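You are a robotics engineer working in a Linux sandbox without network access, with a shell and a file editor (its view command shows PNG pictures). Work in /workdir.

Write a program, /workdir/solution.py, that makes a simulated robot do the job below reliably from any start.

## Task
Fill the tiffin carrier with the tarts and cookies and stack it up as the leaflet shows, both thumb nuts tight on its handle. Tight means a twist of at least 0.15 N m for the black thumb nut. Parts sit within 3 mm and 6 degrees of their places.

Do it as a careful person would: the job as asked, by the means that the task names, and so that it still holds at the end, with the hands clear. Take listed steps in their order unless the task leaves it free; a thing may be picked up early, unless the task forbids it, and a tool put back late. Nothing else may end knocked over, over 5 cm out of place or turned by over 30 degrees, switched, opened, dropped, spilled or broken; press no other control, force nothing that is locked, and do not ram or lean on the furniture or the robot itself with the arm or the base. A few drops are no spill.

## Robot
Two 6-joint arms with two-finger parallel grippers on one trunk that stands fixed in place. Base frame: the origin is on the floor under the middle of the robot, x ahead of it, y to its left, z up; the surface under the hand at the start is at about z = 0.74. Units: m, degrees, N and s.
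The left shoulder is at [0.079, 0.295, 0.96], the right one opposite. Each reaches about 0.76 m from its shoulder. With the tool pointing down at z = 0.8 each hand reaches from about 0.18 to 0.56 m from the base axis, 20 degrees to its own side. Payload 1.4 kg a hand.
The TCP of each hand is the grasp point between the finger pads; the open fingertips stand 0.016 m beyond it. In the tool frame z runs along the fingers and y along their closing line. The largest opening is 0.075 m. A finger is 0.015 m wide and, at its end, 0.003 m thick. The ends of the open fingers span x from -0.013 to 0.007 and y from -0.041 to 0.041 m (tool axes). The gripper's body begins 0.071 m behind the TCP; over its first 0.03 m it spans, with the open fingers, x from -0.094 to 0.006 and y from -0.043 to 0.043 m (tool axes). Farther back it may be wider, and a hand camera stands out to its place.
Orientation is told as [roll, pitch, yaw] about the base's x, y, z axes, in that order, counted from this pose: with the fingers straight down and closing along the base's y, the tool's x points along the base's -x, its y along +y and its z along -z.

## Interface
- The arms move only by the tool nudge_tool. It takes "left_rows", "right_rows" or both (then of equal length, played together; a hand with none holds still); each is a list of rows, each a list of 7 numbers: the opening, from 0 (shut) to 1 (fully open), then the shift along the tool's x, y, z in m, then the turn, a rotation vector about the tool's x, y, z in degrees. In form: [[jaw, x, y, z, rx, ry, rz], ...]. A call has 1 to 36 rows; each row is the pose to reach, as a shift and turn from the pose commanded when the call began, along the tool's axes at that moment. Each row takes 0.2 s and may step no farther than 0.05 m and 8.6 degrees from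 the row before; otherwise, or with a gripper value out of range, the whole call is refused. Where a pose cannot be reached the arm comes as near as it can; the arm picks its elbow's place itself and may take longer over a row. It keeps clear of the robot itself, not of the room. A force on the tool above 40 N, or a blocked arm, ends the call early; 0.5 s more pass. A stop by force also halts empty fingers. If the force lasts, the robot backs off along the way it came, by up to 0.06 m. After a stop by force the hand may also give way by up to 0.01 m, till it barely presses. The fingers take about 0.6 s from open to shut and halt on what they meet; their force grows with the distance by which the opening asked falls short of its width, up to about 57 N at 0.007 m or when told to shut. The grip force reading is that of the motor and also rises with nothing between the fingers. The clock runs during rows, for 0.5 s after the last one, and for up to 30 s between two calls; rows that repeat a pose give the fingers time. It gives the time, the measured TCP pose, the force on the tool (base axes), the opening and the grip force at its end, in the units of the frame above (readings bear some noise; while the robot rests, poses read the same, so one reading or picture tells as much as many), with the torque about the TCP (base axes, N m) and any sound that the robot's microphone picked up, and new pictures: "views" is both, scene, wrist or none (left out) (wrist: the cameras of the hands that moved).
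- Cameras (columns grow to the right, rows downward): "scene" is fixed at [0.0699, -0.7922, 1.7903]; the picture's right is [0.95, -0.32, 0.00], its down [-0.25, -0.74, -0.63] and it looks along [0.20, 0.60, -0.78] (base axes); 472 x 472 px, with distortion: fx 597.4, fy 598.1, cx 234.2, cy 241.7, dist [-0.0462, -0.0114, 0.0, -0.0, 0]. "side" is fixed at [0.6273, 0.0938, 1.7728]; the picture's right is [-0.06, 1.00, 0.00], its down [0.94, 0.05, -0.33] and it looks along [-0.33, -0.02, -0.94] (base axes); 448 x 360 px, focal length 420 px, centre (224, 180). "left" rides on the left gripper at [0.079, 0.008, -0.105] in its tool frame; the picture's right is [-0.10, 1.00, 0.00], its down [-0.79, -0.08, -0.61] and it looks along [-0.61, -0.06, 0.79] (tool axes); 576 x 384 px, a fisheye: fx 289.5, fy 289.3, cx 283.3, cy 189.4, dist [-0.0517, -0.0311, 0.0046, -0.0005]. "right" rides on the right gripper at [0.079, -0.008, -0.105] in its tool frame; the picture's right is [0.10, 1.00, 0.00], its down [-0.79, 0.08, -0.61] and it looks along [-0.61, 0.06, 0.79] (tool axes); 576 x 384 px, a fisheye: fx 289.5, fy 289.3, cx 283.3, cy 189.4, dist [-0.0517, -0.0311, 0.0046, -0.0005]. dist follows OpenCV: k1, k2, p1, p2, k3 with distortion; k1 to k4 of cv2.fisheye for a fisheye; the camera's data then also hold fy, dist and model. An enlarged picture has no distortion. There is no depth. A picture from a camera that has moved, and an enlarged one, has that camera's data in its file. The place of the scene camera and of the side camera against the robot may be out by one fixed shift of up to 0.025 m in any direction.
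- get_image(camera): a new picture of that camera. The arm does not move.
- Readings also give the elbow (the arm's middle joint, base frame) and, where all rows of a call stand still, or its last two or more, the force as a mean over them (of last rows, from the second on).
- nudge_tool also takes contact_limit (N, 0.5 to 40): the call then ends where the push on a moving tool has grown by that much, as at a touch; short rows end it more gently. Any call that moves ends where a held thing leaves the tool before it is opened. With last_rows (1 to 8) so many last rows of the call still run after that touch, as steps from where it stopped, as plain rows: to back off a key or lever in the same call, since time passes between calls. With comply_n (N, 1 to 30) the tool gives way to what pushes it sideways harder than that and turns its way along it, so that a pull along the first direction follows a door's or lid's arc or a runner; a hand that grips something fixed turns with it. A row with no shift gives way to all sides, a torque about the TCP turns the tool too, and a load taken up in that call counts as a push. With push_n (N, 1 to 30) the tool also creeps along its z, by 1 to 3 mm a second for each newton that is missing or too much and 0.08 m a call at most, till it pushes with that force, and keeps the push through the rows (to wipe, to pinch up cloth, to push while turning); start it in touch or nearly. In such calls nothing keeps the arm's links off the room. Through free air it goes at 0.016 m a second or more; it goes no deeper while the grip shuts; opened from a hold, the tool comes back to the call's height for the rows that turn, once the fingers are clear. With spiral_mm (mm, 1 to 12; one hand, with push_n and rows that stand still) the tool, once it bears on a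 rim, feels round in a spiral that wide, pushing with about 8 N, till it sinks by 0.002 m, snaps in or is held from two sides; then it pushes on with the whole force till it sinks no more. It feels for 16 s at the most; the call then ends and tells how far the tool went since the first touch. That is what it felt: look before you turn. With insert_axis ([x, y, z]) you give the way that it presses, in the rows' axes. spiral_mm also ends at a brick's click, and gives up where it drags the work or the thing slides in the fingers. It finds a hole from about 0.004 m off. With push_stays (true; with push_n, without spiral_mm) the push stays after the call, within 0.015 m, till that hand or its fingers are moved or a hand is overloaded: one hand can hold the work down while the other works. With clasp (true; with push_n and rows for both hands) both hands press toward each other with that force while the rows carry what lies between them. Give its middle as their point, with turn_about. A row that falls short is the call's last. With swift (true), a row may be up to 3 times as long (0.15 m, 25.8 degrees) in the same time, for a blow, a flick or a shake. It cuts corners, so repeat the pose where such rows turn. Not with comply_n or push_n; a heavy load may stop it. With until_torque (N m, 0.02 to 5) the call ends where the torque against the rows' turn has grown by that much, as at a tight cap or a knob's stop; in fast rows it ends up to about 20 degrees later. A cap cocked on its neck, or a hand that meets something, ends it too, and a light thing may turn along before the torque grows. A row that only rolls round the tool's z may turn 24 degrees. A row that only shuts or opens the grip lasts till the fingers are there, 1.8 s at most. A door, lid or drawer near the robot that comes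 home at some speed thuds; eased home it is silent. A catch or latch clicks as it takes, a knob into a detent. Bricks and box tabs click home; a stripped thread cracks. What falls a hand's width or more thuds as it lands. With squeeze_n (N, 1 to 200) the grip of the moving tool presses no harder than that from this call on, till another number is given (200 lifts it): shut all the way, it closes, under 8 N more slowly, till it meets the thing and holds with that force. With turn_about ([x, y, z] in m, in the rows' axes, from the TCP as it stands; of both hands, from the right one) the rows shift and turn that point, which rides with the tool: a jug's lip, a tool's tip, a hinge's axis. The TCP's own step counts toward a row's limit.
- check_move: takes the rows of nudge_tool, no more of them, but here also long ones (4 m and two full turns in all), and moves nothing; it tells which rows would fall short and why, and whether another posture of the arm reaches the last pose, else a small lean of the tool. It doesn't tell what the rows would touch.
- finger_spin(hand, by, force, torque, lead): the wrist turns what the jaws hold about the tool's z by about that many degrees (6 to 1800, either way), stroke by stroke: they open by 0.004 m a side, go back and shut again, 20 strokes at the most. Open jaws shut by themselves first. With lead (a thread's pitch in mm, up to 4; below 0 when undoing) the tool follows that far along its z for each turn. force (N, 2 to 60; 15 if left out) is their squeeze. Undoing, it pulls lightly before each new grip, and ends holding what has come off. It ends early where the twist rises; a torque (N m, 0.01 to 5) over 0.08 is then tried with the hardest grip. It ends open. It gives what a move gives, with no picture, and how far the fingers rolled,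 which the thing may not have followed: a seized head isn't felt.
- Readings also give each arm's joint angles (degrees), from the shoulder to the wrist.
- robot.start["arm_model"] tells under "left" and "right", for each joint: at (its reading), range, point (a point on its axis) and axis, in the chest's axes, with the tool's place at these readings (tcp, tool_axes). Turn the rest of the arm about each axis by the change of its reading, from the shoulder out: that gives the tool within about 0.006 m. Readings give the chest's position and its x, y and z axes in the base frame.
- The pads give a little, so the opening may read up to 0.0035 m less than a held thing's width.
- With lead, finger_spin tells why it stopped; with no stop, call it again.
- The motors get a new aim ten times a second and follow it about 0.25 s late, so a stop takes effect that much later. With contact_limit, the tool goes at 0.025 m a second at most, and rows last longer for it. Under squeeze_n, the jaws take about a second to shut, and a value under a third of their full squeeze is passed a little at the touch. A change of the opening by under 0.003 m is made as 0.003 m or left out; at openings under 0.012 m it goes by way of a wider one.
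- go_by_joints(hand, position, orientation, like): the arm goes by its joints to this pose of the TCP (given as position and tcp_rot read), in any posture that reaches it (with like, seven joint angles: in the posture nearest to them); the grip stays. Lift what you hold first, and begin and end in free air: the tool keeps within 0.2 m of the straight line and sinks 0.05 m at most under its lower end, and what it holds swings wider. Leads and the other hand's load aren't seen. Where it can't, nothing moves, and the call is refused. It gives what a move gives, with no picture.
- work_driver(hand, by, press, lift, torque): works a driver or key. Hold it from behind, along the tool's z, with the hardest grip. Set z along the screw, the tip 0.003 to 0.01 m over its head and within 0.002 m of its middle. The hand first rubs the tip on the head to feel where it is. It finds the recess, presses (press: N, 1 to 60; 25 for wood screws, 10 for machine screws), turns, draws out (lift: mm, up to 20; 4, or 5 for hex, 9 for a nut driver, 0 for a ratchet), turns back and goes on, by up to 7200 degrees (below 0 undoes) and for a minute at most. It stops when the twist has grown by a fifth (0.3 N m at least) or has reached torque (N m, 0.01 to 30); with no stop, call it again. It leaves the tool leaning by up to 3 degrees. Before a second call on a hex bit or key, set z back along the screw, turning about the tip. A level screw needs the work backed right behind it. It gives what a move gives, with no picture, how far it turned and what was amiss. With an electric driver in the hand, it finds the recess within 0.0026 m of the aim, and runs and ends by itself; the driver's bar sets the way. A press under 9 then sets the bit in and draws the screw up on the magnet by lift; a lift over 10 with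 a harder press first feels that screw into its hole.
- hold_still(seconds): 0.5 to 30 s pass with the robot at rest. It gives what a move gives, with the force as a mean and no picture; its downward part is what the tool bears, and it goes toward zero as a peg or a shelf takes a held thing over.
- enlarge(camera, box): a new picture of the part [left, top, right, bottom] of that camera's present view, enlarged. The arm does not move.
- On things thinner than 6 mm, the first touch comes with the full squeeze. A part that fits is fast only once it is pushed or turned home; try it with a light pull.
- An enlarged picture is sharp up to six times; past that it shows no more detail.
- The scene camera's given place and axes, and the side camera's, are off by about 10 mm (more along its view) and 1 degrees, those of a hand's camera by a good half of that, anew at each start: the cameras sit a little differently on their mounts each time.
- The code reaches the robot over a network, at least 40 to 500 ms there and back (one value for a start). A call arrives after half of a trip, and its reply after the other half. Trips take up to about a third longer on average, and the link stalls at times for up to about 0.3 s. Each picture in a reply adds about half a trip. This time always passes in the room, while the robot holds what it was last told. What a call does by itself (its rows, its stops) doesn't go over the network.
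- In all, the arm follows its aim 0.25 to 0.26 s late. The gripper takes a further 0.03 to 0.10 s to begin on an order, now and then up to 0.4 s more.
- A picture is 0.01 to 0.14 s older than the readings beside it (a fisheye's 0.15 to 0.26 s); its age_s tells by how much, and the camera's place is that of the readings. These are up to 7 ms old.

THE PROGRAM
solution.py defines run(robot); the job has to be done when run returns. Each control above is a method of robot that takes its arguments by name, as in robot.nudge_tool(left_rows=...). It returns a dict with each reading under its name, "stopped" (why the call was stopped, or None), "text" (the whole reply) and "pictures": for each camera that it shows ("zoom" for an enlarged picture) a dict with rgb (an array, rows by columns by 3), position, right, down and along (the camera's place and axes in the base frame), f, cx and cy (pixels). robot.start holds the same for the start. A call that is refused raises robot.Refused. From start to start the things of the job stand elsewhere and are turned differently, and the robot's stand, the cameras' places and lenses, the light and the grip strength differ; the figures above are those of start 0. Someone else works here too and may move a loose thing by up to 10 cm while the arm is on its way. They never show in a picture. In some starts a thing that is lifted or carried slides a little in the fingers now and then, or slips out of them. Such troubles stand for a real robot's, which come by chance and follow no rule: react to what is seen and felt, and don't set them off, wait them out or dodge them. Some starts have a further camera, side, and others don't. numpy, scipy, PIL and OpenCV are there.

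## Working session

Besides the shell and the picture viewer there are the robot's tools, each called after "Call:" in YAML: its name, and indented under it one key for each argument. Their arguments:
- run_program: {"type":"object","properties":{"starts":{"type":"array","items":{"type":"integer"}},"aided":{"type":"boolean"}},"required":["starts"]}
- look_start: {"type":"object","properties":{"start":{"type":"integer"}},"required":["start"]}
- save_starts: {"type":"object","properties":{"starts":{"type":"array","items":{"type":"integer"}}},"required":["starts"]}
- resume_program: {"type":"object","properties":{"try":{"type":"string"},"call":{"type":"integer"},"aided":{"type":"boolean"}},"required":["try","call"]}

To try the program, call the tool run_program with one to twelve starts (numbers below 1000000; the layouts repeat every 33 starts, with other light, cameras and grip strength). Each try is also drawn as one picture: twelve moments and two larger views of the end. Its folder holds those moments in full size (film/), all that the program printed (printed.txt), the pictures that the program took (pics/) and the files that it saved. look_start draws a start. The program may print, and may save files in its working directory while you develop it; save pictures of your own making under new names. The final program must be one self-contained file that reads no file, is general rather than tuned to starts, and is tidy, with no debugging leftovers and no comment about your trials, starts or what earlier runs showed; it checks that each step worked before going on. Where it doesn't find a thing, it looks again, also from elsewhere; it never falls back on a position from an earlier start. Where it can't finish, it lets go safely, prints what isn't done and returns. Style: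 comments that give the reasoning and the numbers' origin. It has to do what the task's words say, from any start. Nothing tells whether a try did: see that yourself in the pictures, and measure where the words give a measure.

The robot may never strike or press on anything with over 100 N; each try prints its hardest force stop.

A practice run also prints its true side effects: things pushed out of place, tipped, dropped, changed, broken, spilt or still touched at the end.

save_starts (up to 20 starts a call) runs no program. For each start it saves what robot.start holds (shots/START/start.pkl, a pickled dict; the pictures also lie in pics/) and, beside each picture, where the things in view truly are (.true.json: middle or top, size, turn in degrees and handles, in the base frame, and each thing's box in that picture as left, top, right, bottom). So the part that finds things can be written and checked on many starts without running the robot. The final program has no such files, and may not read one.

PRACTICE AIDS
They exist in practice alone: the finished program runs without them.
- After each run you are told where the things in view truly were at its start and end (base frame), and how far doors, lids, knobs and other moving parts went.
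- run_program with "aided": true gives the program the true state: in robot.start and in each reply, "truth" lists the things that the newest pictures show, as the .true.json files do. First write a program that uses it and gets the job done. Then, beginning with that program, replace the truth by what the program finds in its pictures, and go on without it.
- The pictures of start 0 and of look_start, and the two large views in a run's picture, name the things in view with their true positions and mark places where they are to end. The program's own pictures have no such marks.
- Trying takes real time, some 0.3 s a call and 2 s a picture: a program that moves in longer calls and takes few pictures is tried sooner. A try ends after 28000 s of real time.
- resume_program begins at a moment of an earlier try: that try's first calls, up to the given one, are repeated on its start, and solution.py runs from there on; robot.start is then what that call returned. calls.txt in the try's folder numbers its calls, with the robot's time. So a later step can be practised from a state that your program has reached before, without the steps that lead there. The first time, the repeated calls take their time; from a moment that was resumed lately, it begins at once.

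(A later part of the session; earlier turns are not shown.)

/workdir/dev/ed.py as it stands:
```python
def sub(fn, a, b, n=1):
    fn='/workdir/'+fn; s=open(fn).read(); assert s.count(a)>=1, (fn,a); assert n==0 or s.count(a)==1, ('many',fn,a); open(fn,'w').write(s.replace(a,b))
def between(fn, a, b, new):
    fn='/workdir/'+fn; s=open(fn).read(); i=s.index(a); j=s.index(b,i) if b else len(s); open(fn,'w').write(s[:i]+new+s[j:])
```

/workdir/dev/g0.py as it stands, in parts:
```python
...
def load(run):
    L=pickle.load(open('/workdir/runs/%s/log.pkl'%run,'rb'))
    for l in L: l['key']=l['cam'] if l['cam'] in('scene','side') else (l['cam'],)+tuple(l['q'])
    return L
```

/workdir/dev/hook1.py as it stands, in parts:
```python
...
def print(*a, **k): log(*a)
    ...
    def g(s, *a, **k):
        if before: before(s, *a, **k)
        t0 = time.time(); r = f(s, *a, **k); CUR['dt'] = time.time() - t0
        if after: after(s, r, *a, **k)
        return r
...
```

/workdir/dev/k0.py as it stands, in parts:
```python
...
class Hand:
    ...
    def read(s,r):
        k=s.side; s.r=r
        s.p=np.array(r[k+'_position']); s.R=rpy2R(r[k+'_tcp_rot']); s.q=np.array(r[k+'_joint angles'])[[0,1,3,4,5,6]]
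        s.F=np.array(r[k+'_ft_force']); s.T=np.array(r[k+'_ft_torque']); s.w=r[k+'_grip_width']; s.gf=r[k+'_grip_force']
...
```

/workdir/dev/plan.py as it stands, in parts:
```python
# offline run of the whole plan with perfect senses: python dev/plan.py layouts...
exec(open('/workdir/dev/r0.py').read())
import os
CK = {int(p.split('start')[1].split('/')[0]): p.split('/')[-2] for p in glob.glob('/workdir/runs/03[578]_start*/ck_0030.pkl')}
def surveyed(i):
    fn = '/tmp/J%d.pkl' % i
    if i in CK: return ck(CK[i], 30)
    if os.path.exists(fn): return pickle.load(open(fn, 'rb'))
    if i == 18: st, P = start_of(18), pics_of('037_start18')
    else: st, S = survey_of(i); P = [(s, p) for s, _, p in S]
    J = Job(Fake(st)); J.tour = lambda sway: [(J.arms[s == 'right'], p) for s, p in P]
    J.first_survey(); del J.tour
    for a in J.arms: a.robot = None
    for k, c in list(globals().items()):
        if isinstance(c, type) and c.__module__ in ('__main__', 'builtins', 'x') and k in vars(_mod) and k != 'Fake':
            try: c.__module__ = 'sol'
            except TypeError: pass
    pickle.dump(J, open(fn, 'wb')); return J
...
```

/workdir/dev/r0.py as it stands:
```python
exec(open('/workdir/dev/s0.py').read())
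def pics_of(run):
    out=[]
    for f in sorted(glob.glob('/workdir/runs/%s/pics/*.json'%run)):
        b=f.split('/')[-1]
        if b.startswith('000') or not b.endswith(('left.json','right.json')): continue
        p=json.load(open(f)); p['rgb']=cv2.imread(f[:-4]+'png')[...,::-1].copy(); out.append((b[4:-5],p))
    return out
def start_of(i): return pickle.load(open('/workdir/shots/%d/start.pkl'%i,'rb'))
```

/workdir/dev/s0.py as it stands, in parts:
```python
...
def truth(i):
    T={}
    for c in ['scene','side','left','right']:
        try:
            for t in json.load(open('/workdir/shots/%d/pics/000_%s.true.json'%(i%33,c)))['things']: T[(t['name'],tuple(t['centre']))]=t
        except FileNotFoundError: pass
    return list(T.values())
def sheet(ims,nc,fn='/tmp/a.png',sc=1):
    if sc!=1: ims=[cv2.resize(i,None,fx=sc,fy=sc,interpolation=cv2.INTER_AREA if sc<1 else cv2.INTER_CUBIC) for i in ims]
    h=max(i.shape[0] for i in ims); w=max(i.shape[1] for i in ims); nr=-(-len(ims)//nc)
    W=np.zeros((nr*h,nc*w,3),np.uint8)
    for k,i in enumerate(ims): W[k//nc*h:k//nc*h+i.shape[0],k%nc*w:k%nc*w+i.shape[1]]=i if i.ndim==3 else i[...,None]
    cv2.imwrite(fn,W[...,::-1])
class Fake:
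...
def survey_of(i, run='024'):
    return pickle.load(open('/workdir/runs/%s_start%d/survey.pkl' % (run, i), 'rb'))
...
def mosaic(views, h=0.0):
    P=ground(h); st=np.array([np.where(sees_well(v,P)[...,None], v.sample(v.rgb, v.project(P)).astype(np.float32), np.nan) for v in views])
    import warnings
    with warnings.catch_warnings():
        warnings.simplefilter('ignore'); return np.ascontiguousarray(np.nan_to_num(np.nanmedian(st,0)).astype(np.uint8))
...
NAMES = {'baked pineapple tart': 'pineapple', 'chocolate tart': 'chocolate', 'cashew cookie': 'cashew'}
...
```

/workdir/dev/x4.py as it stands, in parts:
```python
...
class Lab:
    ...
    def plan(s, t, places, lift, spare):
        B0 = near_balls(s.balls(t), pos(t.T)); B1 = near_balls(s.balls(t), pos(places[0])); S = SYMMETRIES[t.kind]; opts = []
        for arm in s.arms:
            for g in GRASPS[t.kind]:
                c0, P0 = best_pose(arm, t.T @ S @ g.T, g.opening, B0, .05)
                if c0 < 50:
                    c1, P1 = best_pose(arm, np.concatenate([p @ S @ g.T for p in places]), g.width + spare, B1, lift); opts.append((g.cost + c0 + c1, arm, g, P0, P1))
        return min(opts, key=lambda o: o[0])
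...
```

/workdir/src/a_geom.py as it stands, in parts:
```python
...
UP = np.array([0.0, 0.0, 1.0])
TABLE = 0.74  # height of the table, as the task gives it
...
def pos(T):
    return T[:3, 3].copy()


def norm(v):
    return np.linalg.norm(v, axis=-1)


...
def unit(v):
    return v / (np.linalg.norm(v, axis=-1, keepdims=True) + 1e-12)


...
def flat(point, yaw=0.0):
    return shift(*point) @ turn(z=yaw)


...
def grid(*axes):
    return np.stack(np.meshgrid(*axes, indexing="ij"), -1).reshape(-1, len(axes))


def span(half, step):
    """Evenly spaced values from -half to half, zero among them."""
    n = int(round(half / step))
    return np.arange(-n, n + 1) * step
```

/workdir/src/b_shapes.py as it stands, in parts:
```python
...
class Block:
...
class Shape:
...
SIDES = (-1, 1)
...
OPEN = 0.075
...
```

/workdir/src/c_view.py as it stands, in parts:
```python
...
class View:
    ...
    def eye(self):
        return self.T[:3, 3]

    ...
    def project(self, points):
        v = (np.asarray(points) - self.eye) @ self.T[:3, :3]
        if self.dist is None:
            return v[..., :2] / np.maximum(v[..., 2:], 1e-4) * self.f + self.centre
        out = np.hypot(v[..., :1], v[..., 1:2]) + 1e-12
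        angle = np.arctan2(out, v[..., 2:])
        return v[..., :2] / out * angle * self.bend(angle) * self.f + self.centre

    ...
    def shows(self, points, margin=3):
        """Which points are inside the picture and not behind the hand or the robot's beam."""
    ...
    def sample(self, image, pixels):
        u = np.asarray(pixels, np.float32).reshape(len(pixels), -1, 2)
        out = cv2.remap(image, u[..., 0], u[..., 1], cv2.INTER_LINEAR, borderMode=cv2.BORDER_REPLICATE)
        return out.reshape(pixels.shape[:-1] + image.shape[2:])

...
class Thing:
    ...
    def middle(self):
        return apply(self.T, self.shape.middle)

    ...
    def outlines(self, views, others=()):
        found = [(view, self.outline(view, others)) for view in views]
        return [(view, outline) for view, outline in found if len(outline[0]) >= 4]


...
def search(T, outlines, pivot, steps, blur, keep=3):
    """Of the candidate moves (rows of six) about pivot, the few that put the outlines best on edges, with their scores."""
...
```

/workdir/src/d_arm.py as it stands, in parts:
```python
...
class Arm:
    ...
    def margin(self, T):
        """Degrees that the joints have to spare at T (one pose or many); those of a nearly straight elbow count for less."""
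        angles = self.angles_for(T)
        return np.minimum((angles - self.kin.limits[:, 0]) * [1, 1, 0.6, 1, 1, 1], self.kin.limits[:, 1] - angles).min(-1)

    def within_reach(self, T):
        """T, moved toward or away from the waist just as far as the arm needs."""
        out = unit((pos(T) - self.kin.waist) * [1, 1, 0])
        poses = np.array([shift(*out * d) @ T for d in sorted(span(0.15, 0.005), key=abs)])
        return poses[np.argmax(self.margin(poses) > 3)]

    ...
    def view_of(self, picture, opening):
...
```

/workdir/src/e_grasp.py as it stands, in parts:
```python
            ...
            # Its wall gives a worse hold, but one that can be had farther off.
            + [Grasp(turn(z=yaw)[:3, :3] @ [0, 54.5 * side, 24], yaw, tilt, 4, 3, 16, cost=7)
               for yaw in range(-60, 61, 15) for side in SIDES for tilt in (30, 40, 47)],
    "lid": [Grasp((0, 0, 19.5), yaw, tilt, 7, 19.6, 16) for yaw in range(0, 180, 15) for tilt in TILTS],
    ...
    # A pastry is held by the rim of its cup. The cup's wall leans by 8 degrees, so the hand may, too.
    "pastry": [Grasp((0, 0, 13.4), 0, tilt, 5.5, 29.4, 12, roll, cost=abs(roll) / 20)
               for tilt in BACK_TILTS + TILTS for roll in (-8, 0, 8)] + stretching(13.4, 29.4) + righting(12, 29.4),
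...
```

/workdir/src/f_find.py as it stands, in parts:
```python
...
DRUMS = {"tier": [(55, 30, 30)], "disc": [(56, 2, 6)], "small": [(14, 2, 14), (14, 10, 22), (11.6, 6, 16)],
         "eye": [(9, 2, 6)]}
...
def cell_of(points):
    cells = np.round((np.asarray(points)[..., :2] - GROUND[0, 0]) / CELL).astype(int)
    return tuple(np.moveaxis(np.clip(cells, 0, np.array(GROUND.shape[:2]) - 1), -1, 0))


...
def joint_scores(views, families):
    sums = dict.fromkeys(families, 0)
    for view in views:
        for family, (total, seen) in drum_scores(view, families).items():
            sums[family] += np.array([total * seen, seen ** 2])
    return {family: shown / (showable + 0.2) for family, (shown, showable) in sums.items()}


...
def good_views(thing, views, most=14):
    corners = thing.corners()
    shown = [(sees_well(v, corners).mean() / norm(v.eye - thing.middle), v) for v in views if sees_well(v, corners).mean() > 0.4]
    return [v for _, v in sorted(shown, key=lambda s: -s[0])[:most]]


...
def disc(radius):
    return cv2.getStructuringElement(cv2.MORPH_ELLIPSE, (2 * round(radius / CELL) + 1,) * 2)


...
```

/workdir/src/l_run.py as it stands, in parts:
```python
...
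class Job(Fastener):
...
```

View /tmp/a.png

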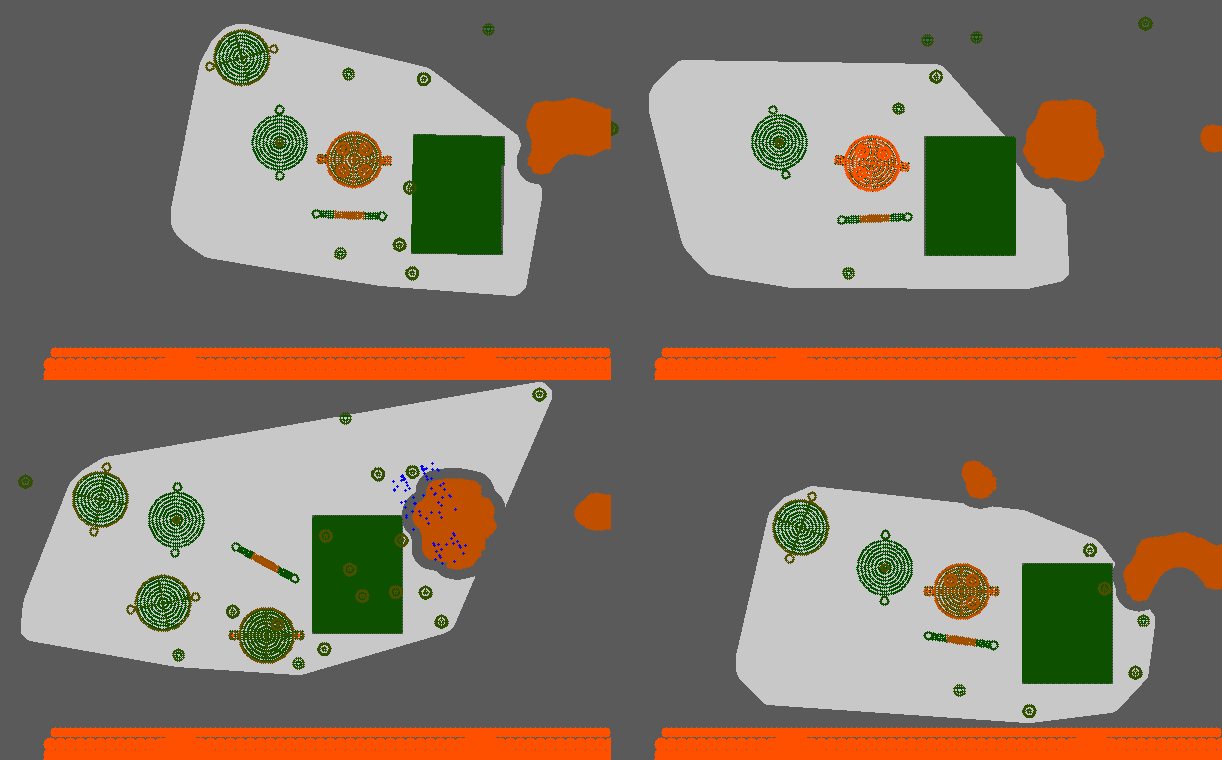

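```bash
cd /workdir; cat > /tmp/e.py <<'EOF'
exec(open('/workdir/dev/ed.py').read())
sub('src/d_arm.py', 'np.argmax(self.margin(poses) > 3)', 'np.minimum(self.margin(poses), 3).argmax()')
sub('src/e_grasp.py', '''yaw, tilt, 4, 3, 16, cost=7)
               for yaw in range(-60, 61, 15) for side in SIDES for tilt in (30, 40, 47)],''', '''yaw, tilt, 4, 3, 16, cost=tilt / 6)
               for yaw in range(-60, 61, 15) for side in SIDES for tilt in (40, 47, 52, 57)],''')
sub('src/e_grasp.py', 'roll, cost=abs(roll) / 20)', 'roll, cost=abs(roll) / 20 + 2 * (tilt < -20))')
between('dev/plan.py', "    if i in CK: return ck", "    J = Job(Fake(st))", '''    if os.path.exists(fn): return pickle.load(open(fn, 'rb'))
    st, P = data_of(i)
''')
sub('dev/plan.py', 'def surveyed(i):', '''CK[18] = '037_start18'
def data_of(i):
    if i in CK: return start_of(i), pics_of(CK[i])[:14]
    st, S = survey_of(i); return st, [(s, p) for s, _, p in S]
def surveyed(i):''')
sub('dev/r0.py', "        p=json.load(open(f));", "        if len(out)>=14: break\n        p=json.load(open(f));")
EOF
python /tmp/e.py; rm /tmp/J*.pkl
cat > dev/sv.py <<'EOF'
__name__='x'; exec(open('/workdir/dev/plan.py').read())
for i in map(int, sys.argv[1:]):
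    J=surveyed(i); out=[]; used=[]
    for t in truth(i):
        n = NAMES.get(t['name']) or ('base' if 'base' in t['name'] else t['name'].split()[0])
        x=min((J.carrier,*J.loose),key=lambda x:norm(x.middle[:2]-t['centre'][:2])); e=norm(x.middle[:2]-t['centre'][:2])*1000; used.append(x)
        if e>12: out.append('MISSED %s %s'%(n,t['centre']))
        elif x.name!=n or x.doubt>.2: out.append('%s%s %.2f'%(n[:4],'' if x.name==n else ' as '+x.name,x.doubt))
    print(i,len(truth(i)),out,'extra',['%s %s %.2f'%(x.name[:4],(pos(x.T)[:2]*1000).round(),x.doubt) for x in J.loose if x not in used and x.name not in('lid','handle') and (x.doubt<.3 or x.name=='nut')],[n for n in ('lid','handle') if all(x.name!=n for x in J.loose)],flush=True)
EOF
export OMP_NUM_THREADS=1; (timeout 570 python dev/sv.py $(seq 0 16) > /tmp/p1.txt 2>&1 & timeout 570 python dev/sv.py $(seq 17 32) > /tmp/p2.txt 2>&1; wait); cat /tmp/p1.txt /tmp/p2.txt | tr -d "'"
```

```text
0 16 [] extra [nut [566. -85.] 0.02, nut [253.  57.] 0.01, nut [ 672. -100.] 0.64] []
1 16 [] extra [nut [258. 125.] 0.01] []
2 16 [pine 0.32] extra [nut [641.  18.] 0.01, nut [ 312. -154.] 0.03, nut [750.  54.] 0.58] []
3 16 [pine 0.23, pine 0.24] extra [nut [ 355. -210.] 0.01, nut [357.  47.] 0.01, cash [620. 630.] 0.25] []
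4 16 [] extra [nut [511. 365.] 0.01, nut [357. 387.] 0.03] []
5 16 [pine 0.42] extra [nut [262. 148.] 0.02, nut [280. 208.] 0.02] []
6 16 [pine 0.25, cash 0.24] extra [nut [ 353. -277.] 0.02, nut [306.  80.] 0.02, nut [696.  74.] 0.64, cash [ 760. -468.] 0.29] []
7 16 [choc 0.20] extra [nut [ 209. -175.] 0.04, nut [229. -13.] 0.04, nut [ 656. -196.] 0.66] []
8 16 [choc 0.22] extra [nut [286. 144.] 0.01, nut [288. -90.] 0.01] []
9 16 [] extra [nut [598.  97.] 0.02, nut [245. 265.] 0.02, nut [688. 104.] 0.65] []
10 16 [pine 0.21] extra [nut [357.  24.] 0.00, nut [481. 270.] 0.02] []
11 16 [] extra [nut [210. -31.] 0.05, nut [ 357. -113.] 0.01] []
12 16 [] extra [nut [538. 364.] 0.04, nut [369.  62.] 0.01] []
13 16 [] extra [nut [386. 131.] 0.02, nut [306. 126.] 0.01] []
14 16 [] extra [nut [488. -79.] 0.01, nut [238. -60.] 0.02] []
15 16 [pine 0.25] extra [nut [241. 130.] 0.01, nut [306.  78.] 0.01] []
16 16 [pine 0.22] extra [nut [586.  10.] 0.02, nut [269. 144.] 0.01, nut [670.  12.] 0.66] []
17 16 [] extra [nut [711. -36.] 0.01, nut [352. -19.] 0.01, nut [ 800. -316.] 0.66] []
18 16 [] extra [nut [561.  45.] 0.01, nut [284. -12.] 0.02, cash [522. 624.] 0.27] []
19 16 [pine 0.26] extra [nut [232. -18.] 0.02, nut [273. -75.] 0.01] []
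20 16 [] extra [nut [246. 100.] 0.01, nut [213.  44.] 0.02, nut [696. -74.] 0.65] []
21 16 [] extra [nut [627.   5.] 0.01, nut [367.  42.] 0.02, choc [ 752. -536.] 0.29, nut [ 738. -118.] 0.61] []
22 16 [cash 0.68] extra [nut [267. -20.] 0.02, nut [ 528. -121.] 0.01, nut [ 636. -206.] 0.62] []
23 16 [] extra [nut [292.  64.] 0.02, nut [310. 304.] 0.01, cash [ 820. -414.] 0.11, nut [784. -28.] 0.64] []
24 16 [pine 0.22, pine 0.28] extra [nut [240. -21.] 0.01, nut [221.  49.] 0.02, nut [ 750. -132.] 0.64, cash [536. 618.] 0.30, choc [ 724. -560.] 0.30] []
25 16 [] extra [nut [215.  60.] 0.01, nut [ 212. -114.] 0.01, cash [578. 616.] 0.30] []
26 16 [choc 0.25] extra [nut [262. -92.] 0.01, nut [271.  88.] 0.02] []
27 16 [] extra [nut [641.  85.] 0.02, nut [312. 186.] 0.01, nut [784. -70.] 0.62, nut [778.  28.] 0.55] []
28 16 [pine 0.21] extra [nut [270.  24.] 0.00, nut [204. -16.] 0.03, nut [ 680. -112.] 0.64] []
29 16 [] extra [nut [233.  18.] 0.01, nut [ 212. -255.] 0.03, nut [656. -98.] 0.58, cash [486. 616.] 0.24, cash [574. 612.] 0.26] []
30 16 [] extra [nut [208. -67.] 0.05, nut [253. 135.] 0.03] []
31 16 [] extra [nut [246. 265.] 0.01, nut [240.  48.] 0.01, cash [484. 616.] 0.21, cash [576. 608.] 0.29] []
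32 16 [MISSED green [0.283, 0.338, 0.755], MISSED chocolate [0.185, -0.059, 0.751]] extra [nut [ 378. -404.] 0.01] []
```

```bash
cd /workdir; cat > /tmp/t.py <<'EOF'
__name__='x'; exec(open('/workdir/dev/plan.py').read())
ims=[]
for i in (32,23):
    J=surveyed(i); st,P=data_of(i); views=[J.arms[s=='right'].view_of(p,OPEN) for s,p in P]
    print([a.errors.round(3) for a in J.arms],[(t.name,(pos(t.T)[:2]*1000).round()) for t in J.loose if not t.small])
    sc=joint_scores(views,DRUMS); im=mosaic(views,.01 if i==32 else .07)
    for t in truth(i):
        c=cell_of(t['centre']); x=min((J.carrier,*J.loose),key=lambda x:norm(x.middle[:2]-t['centre'][:2]))
        print(t['name'][:5],((x.middle[:2]-t['centre'][:2])*1000).round(),'%.2f'%cv2.dilate(sc['small'],disc(.008))[c],end='; ')
    im=cv2.resize(im,None,fx=2,fy=2)
    for b in J.clutter[J.clutter[:,2]>.79]: c=cell_of(b); cv2.circle(im,(int(c[1])*2,int(c[0])*2),1,(255,0,0),-1)
    for t in J.loose: c=cell_of(t.middle); cv2.circle(im,(int(c[1])*2,int(c[0])*2),3,(0,255,0),-1)
    ims.append(im[::-1,::-1][60:].copy())
sheet(ims,1)
EOF
OMP_NUM_THREADS=1 python /tmp/t.py
```

```text
[array([ 0.62, -0.11, -0.18, -2.06, -1.42,  0.88, -0.  , -0.  ,  0.  ]), array([-0.37,  0.32, -0.25,  1.4 ,  0.91, -0.1 ,  0.  ,  0.  ,  0.  ])] [('yellow', array([295., 169.])), ('green', array([294., 344.])), ('pink', array([564., 282.])), ('lid', array([483., 113.])), ('handle', array([338., -39.]))]
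tiffi [6. 1.] 0.07; green [11.  6.] 0.43; baked [6. 4.] 0.70; baked [2. 1.] 0.67; baked [ 5. -2.] 0.64; baked [5. 3.] 0.70; yello [9. 5.] 0.35; choco [ 3. -1.] 0.75; choco [0. 3.] 0.78; choco [53. 23.] 0.74; choco [4. 2.] 0.65; pink  [11.  1.] 0.41; cashe [ 3. -1.] 0.64; cashe [3. 4.] 0.68; cashe [0. 2.] 0.71; cashe [ 3. -2.] 0.70; [array([ 0.2 , -0.41,  0.29, -0.01, -0.39,  4.8 ,  0.  ,  0.  ,  0.  ]), array([ 0.29,  0.08, -0.23, -2.18,  1.07,  1.57, -0.  , -0.  ,  0.  ])] [('green', array([400., 547.])), ('yellow', array([413., 335.])), ('pink', array([621., 460.])), ('lid', array([580., 309.])), ('handle', array([494., 131.]))]
tiffi [4. 2.] 0.05; green [5. 8.] 0.33; baked [3. 2.] 0.73; baked [3. 1.] 0.56; baked [ 2. -0.] 0.68; baked [2. 4.] 0.69; yello [3. 5.] 0.21; choco [3. 2.] 0.61; choco [2. 4.] 0.76; choco [5. 2.] 0.60; choco [ 3. -0.] 0.79; pink  [6. 4.] 0.22; cashe [ 4. -1.] 0.56; cashe [4. 1.] 0.58; cashe [1. 1.] 0.71; cashe [2. 1.] 0.69; 
```

View /tmp/a.png

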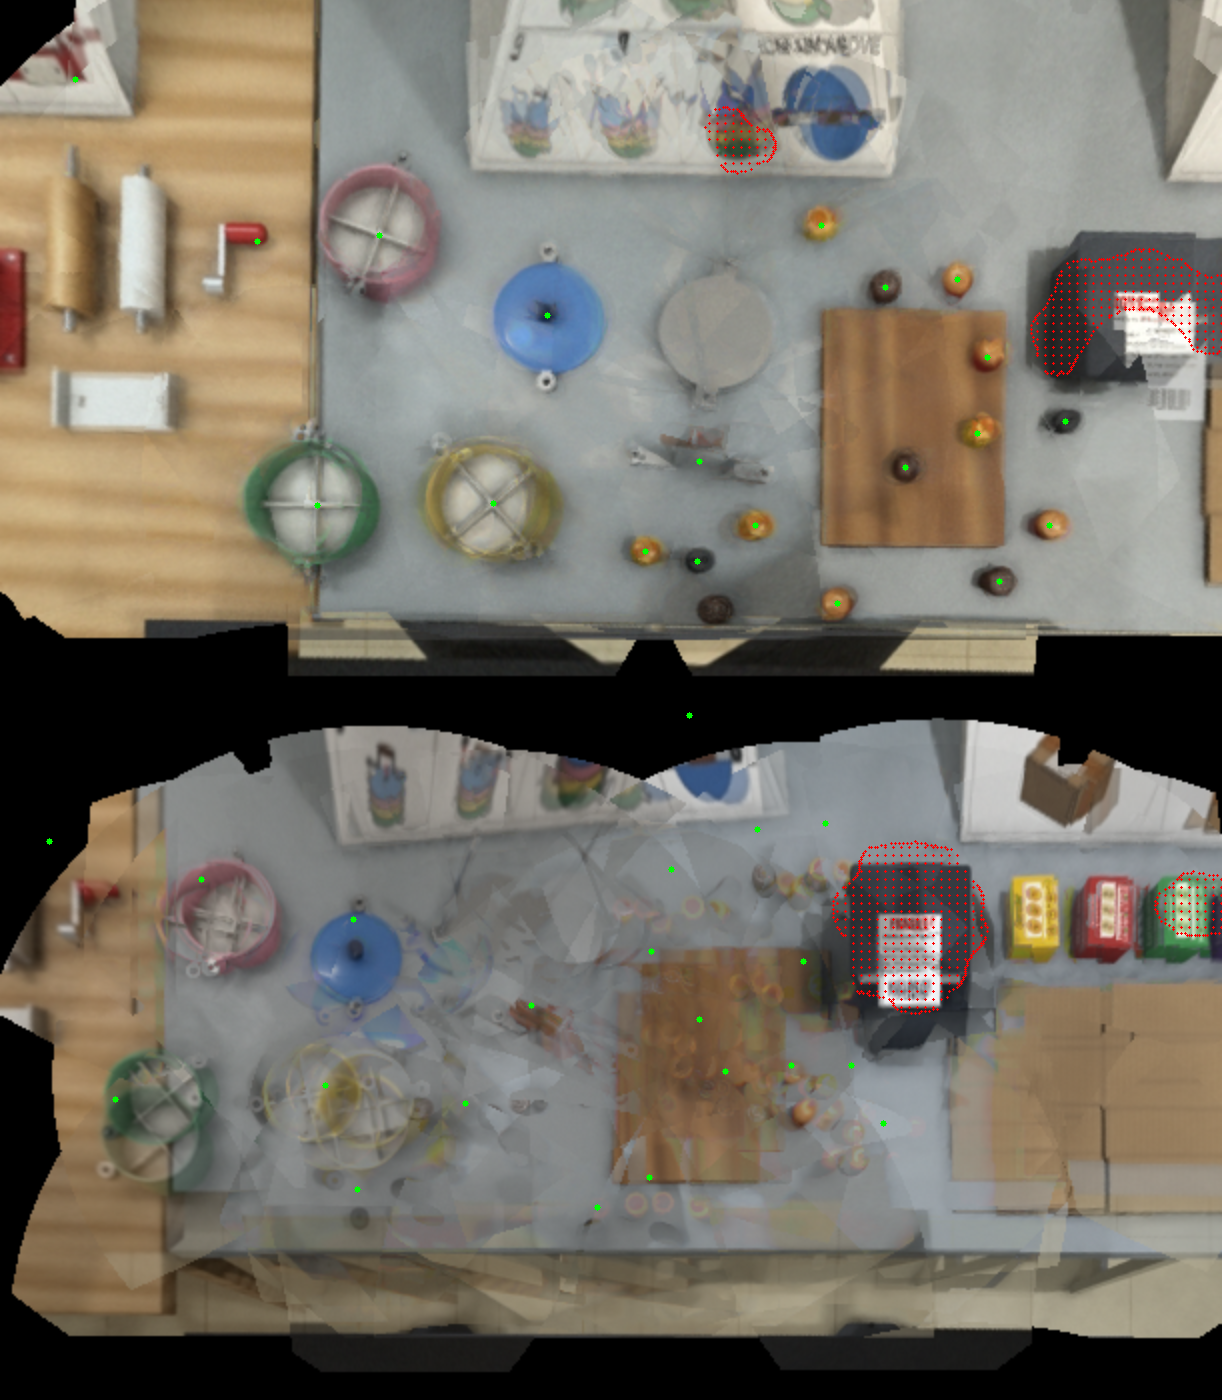

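```bash
cd /workdir; cat > /tmp/t.py <<'EOF'
__name__='x'; exec(open('/workdir/dev/plan.py').read())
ims=[]
for i in (23,32,8):
    J=surveyed(i); st,P=data_of(i); views=[J.arms[s=='right'].view_of(p,OPEN) for s,p in P]
    tall=J.clutter[J.clutter[:,2]>.79]; tall=tall[(tall[:,1]>-.5)&(tall[:,1]<-.1)]; c=np.r_[np.median(tall[:,:2],0),.78]; print(i,c)
    vs=sorted([v for v in views if v.shows(c[None])[0]],key=lambda v:norm(v.eye-c))[:4]
    for v in vs:
        z=unit(c-v.eye); x=unit(np.cross(z,UP)); y=np.cross(z,x); g=grid(np.linspace(-.11,.11,330),np.linspace(-.11,.11,330))
        Pn=(c+g[:,1:]*x+g[:,:1]*y).reshape(330,330,3); ims.append(np.clip(v.sample(v.rgb,v.project(Pn))*1.5,0,255).astype(np.uint8))
    ims+=[np.zeros((330,330,3),np.uint8)]*(4-len(vs))
sheet(ims,4)
EOF
OMP_NUM_THREADS=1 python /tmp/t.py
```

```text
23 [ 0.58 -0.26  0.78]
32 [ 0.5  -0.42  0.78]
8 [ 0.58 -0.37  0.78]
```

View /tmp/a.png

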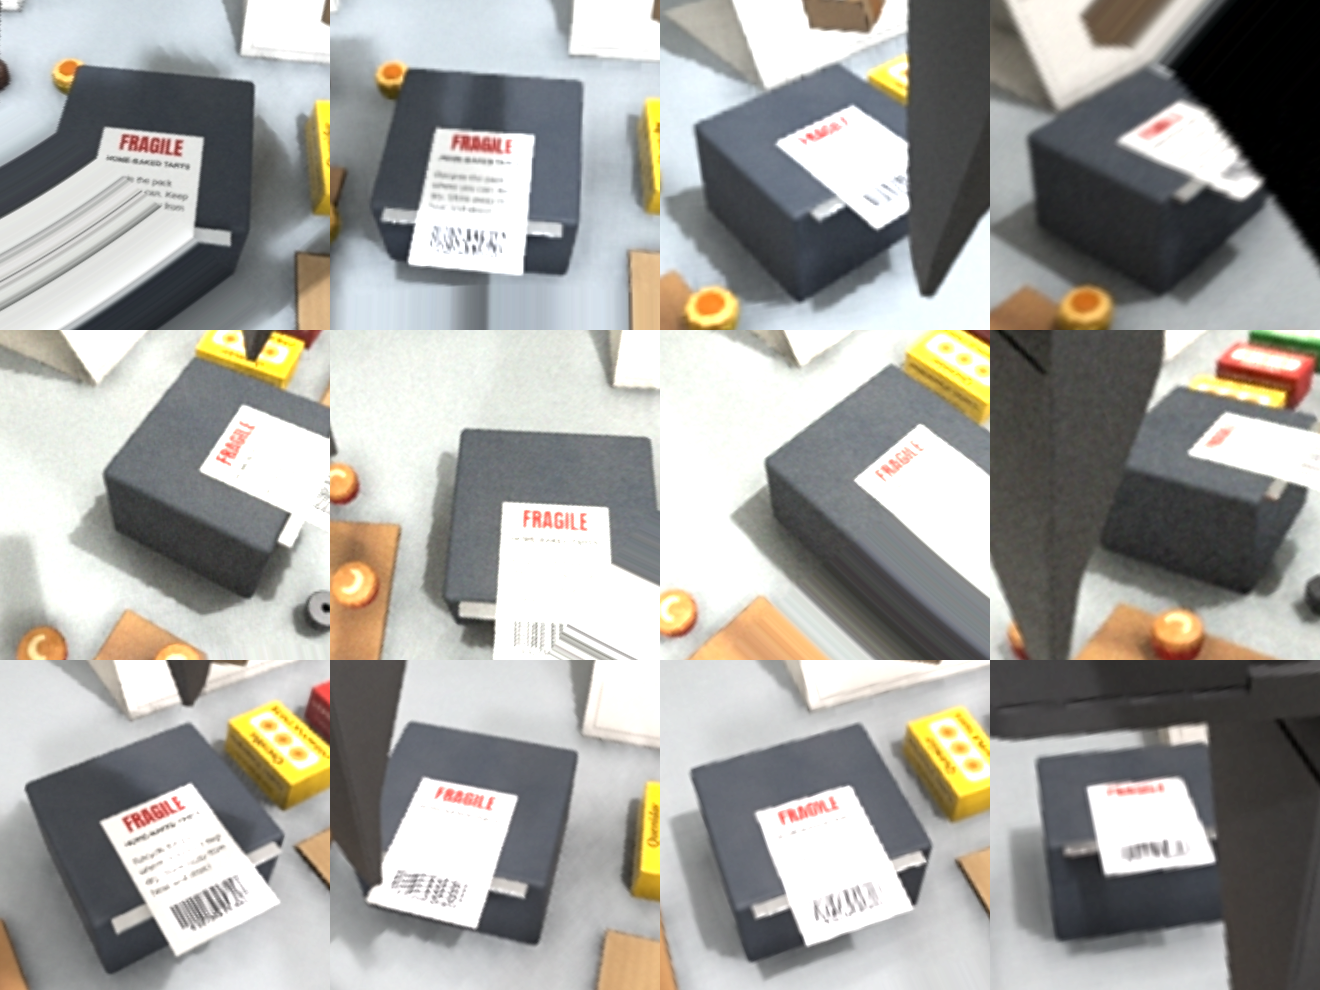

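```bash
cd /workdir; cat > /tmp/t.py <<'EOF'
__name__='x'; exec(open('/workdir/dev/plan.py').read())
from scipy.optimize import minimize
ims=[]
for i in (23,32,8,17,5):
    J=surveyed(i); st,P=data_of(i); views=[J.arms[s=='right'].view_of(p,OPEN) for s,p in P]
    tall=J.clutter[J.clutter[:,2]>.79]; tall=tall[(tall[:,1]>-.52)&(tall[:,1]<-.1)]; c=np.median(tall[:,:2],0)
    res=[]; xy=c
    def score(sx,sy,h,xy,rng,st,blur):
        t=Thing('p','p',flat([*xy,TABLE]),Shape(Block((-sx/2,sx/2),(-sy/2,sy/2),(0,h)))); gv=good_views(t,views,6)
        d,s=search(t.T,t.outlines(gv),pos(t.T),grid(span(rng,st),span(rng,st),[0],[0],[0],span(3,1.5)),blur,keep=1)[0]; return s,xy+d[:2],d[5]
    for sx in (100,110,120):
        for sy in (110,120,130):
            for h in (60,70,80): res.append((*score(sx,sy,h,c,.033,.003,.002),sx,sy,h))
    b=max(res,key=lambda r:r[0]); p=np.array(b[3:],float); xy=b[1]; best=0
    for it in range(3):
        for k in range(3):
            for d in (-4,-2,0,2,4):
                q=p+np.eye(3)[k]*d; s,u,yaw=score(*q,xy,.005,.001,.001)
                if s>best: best,bp,bu,by=s,q,u,yaw
            p,xy=bp,bu
    print(i,c,xy,by,p,best,flush=True)
EOF
OMP_NUM_THREADS=1 python /tmp/t.py
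```

```text
23 [ 0.58 -0.26] [ 0.58 -0.25] 0.0 [108. 120.  72.] 0.6951144
32 [ 0.5  -0.42] [ 0.48 -0.45] 0.0 [110. 120.  70.] 0.66711783
8 [ 0.58 -0.37] [ 0.58 -0.35] 0.0 [108. 122.  72.] 0.67063963
17 [ 0.59 -0.45] [ 0.57 -0.45] 0.0 [106. 120.  74.] 0.6493007
5 [ 0.52 -0.27] [ 0.52 -0.26] 0.0 [108. 118.  74.] 0.6602035
```

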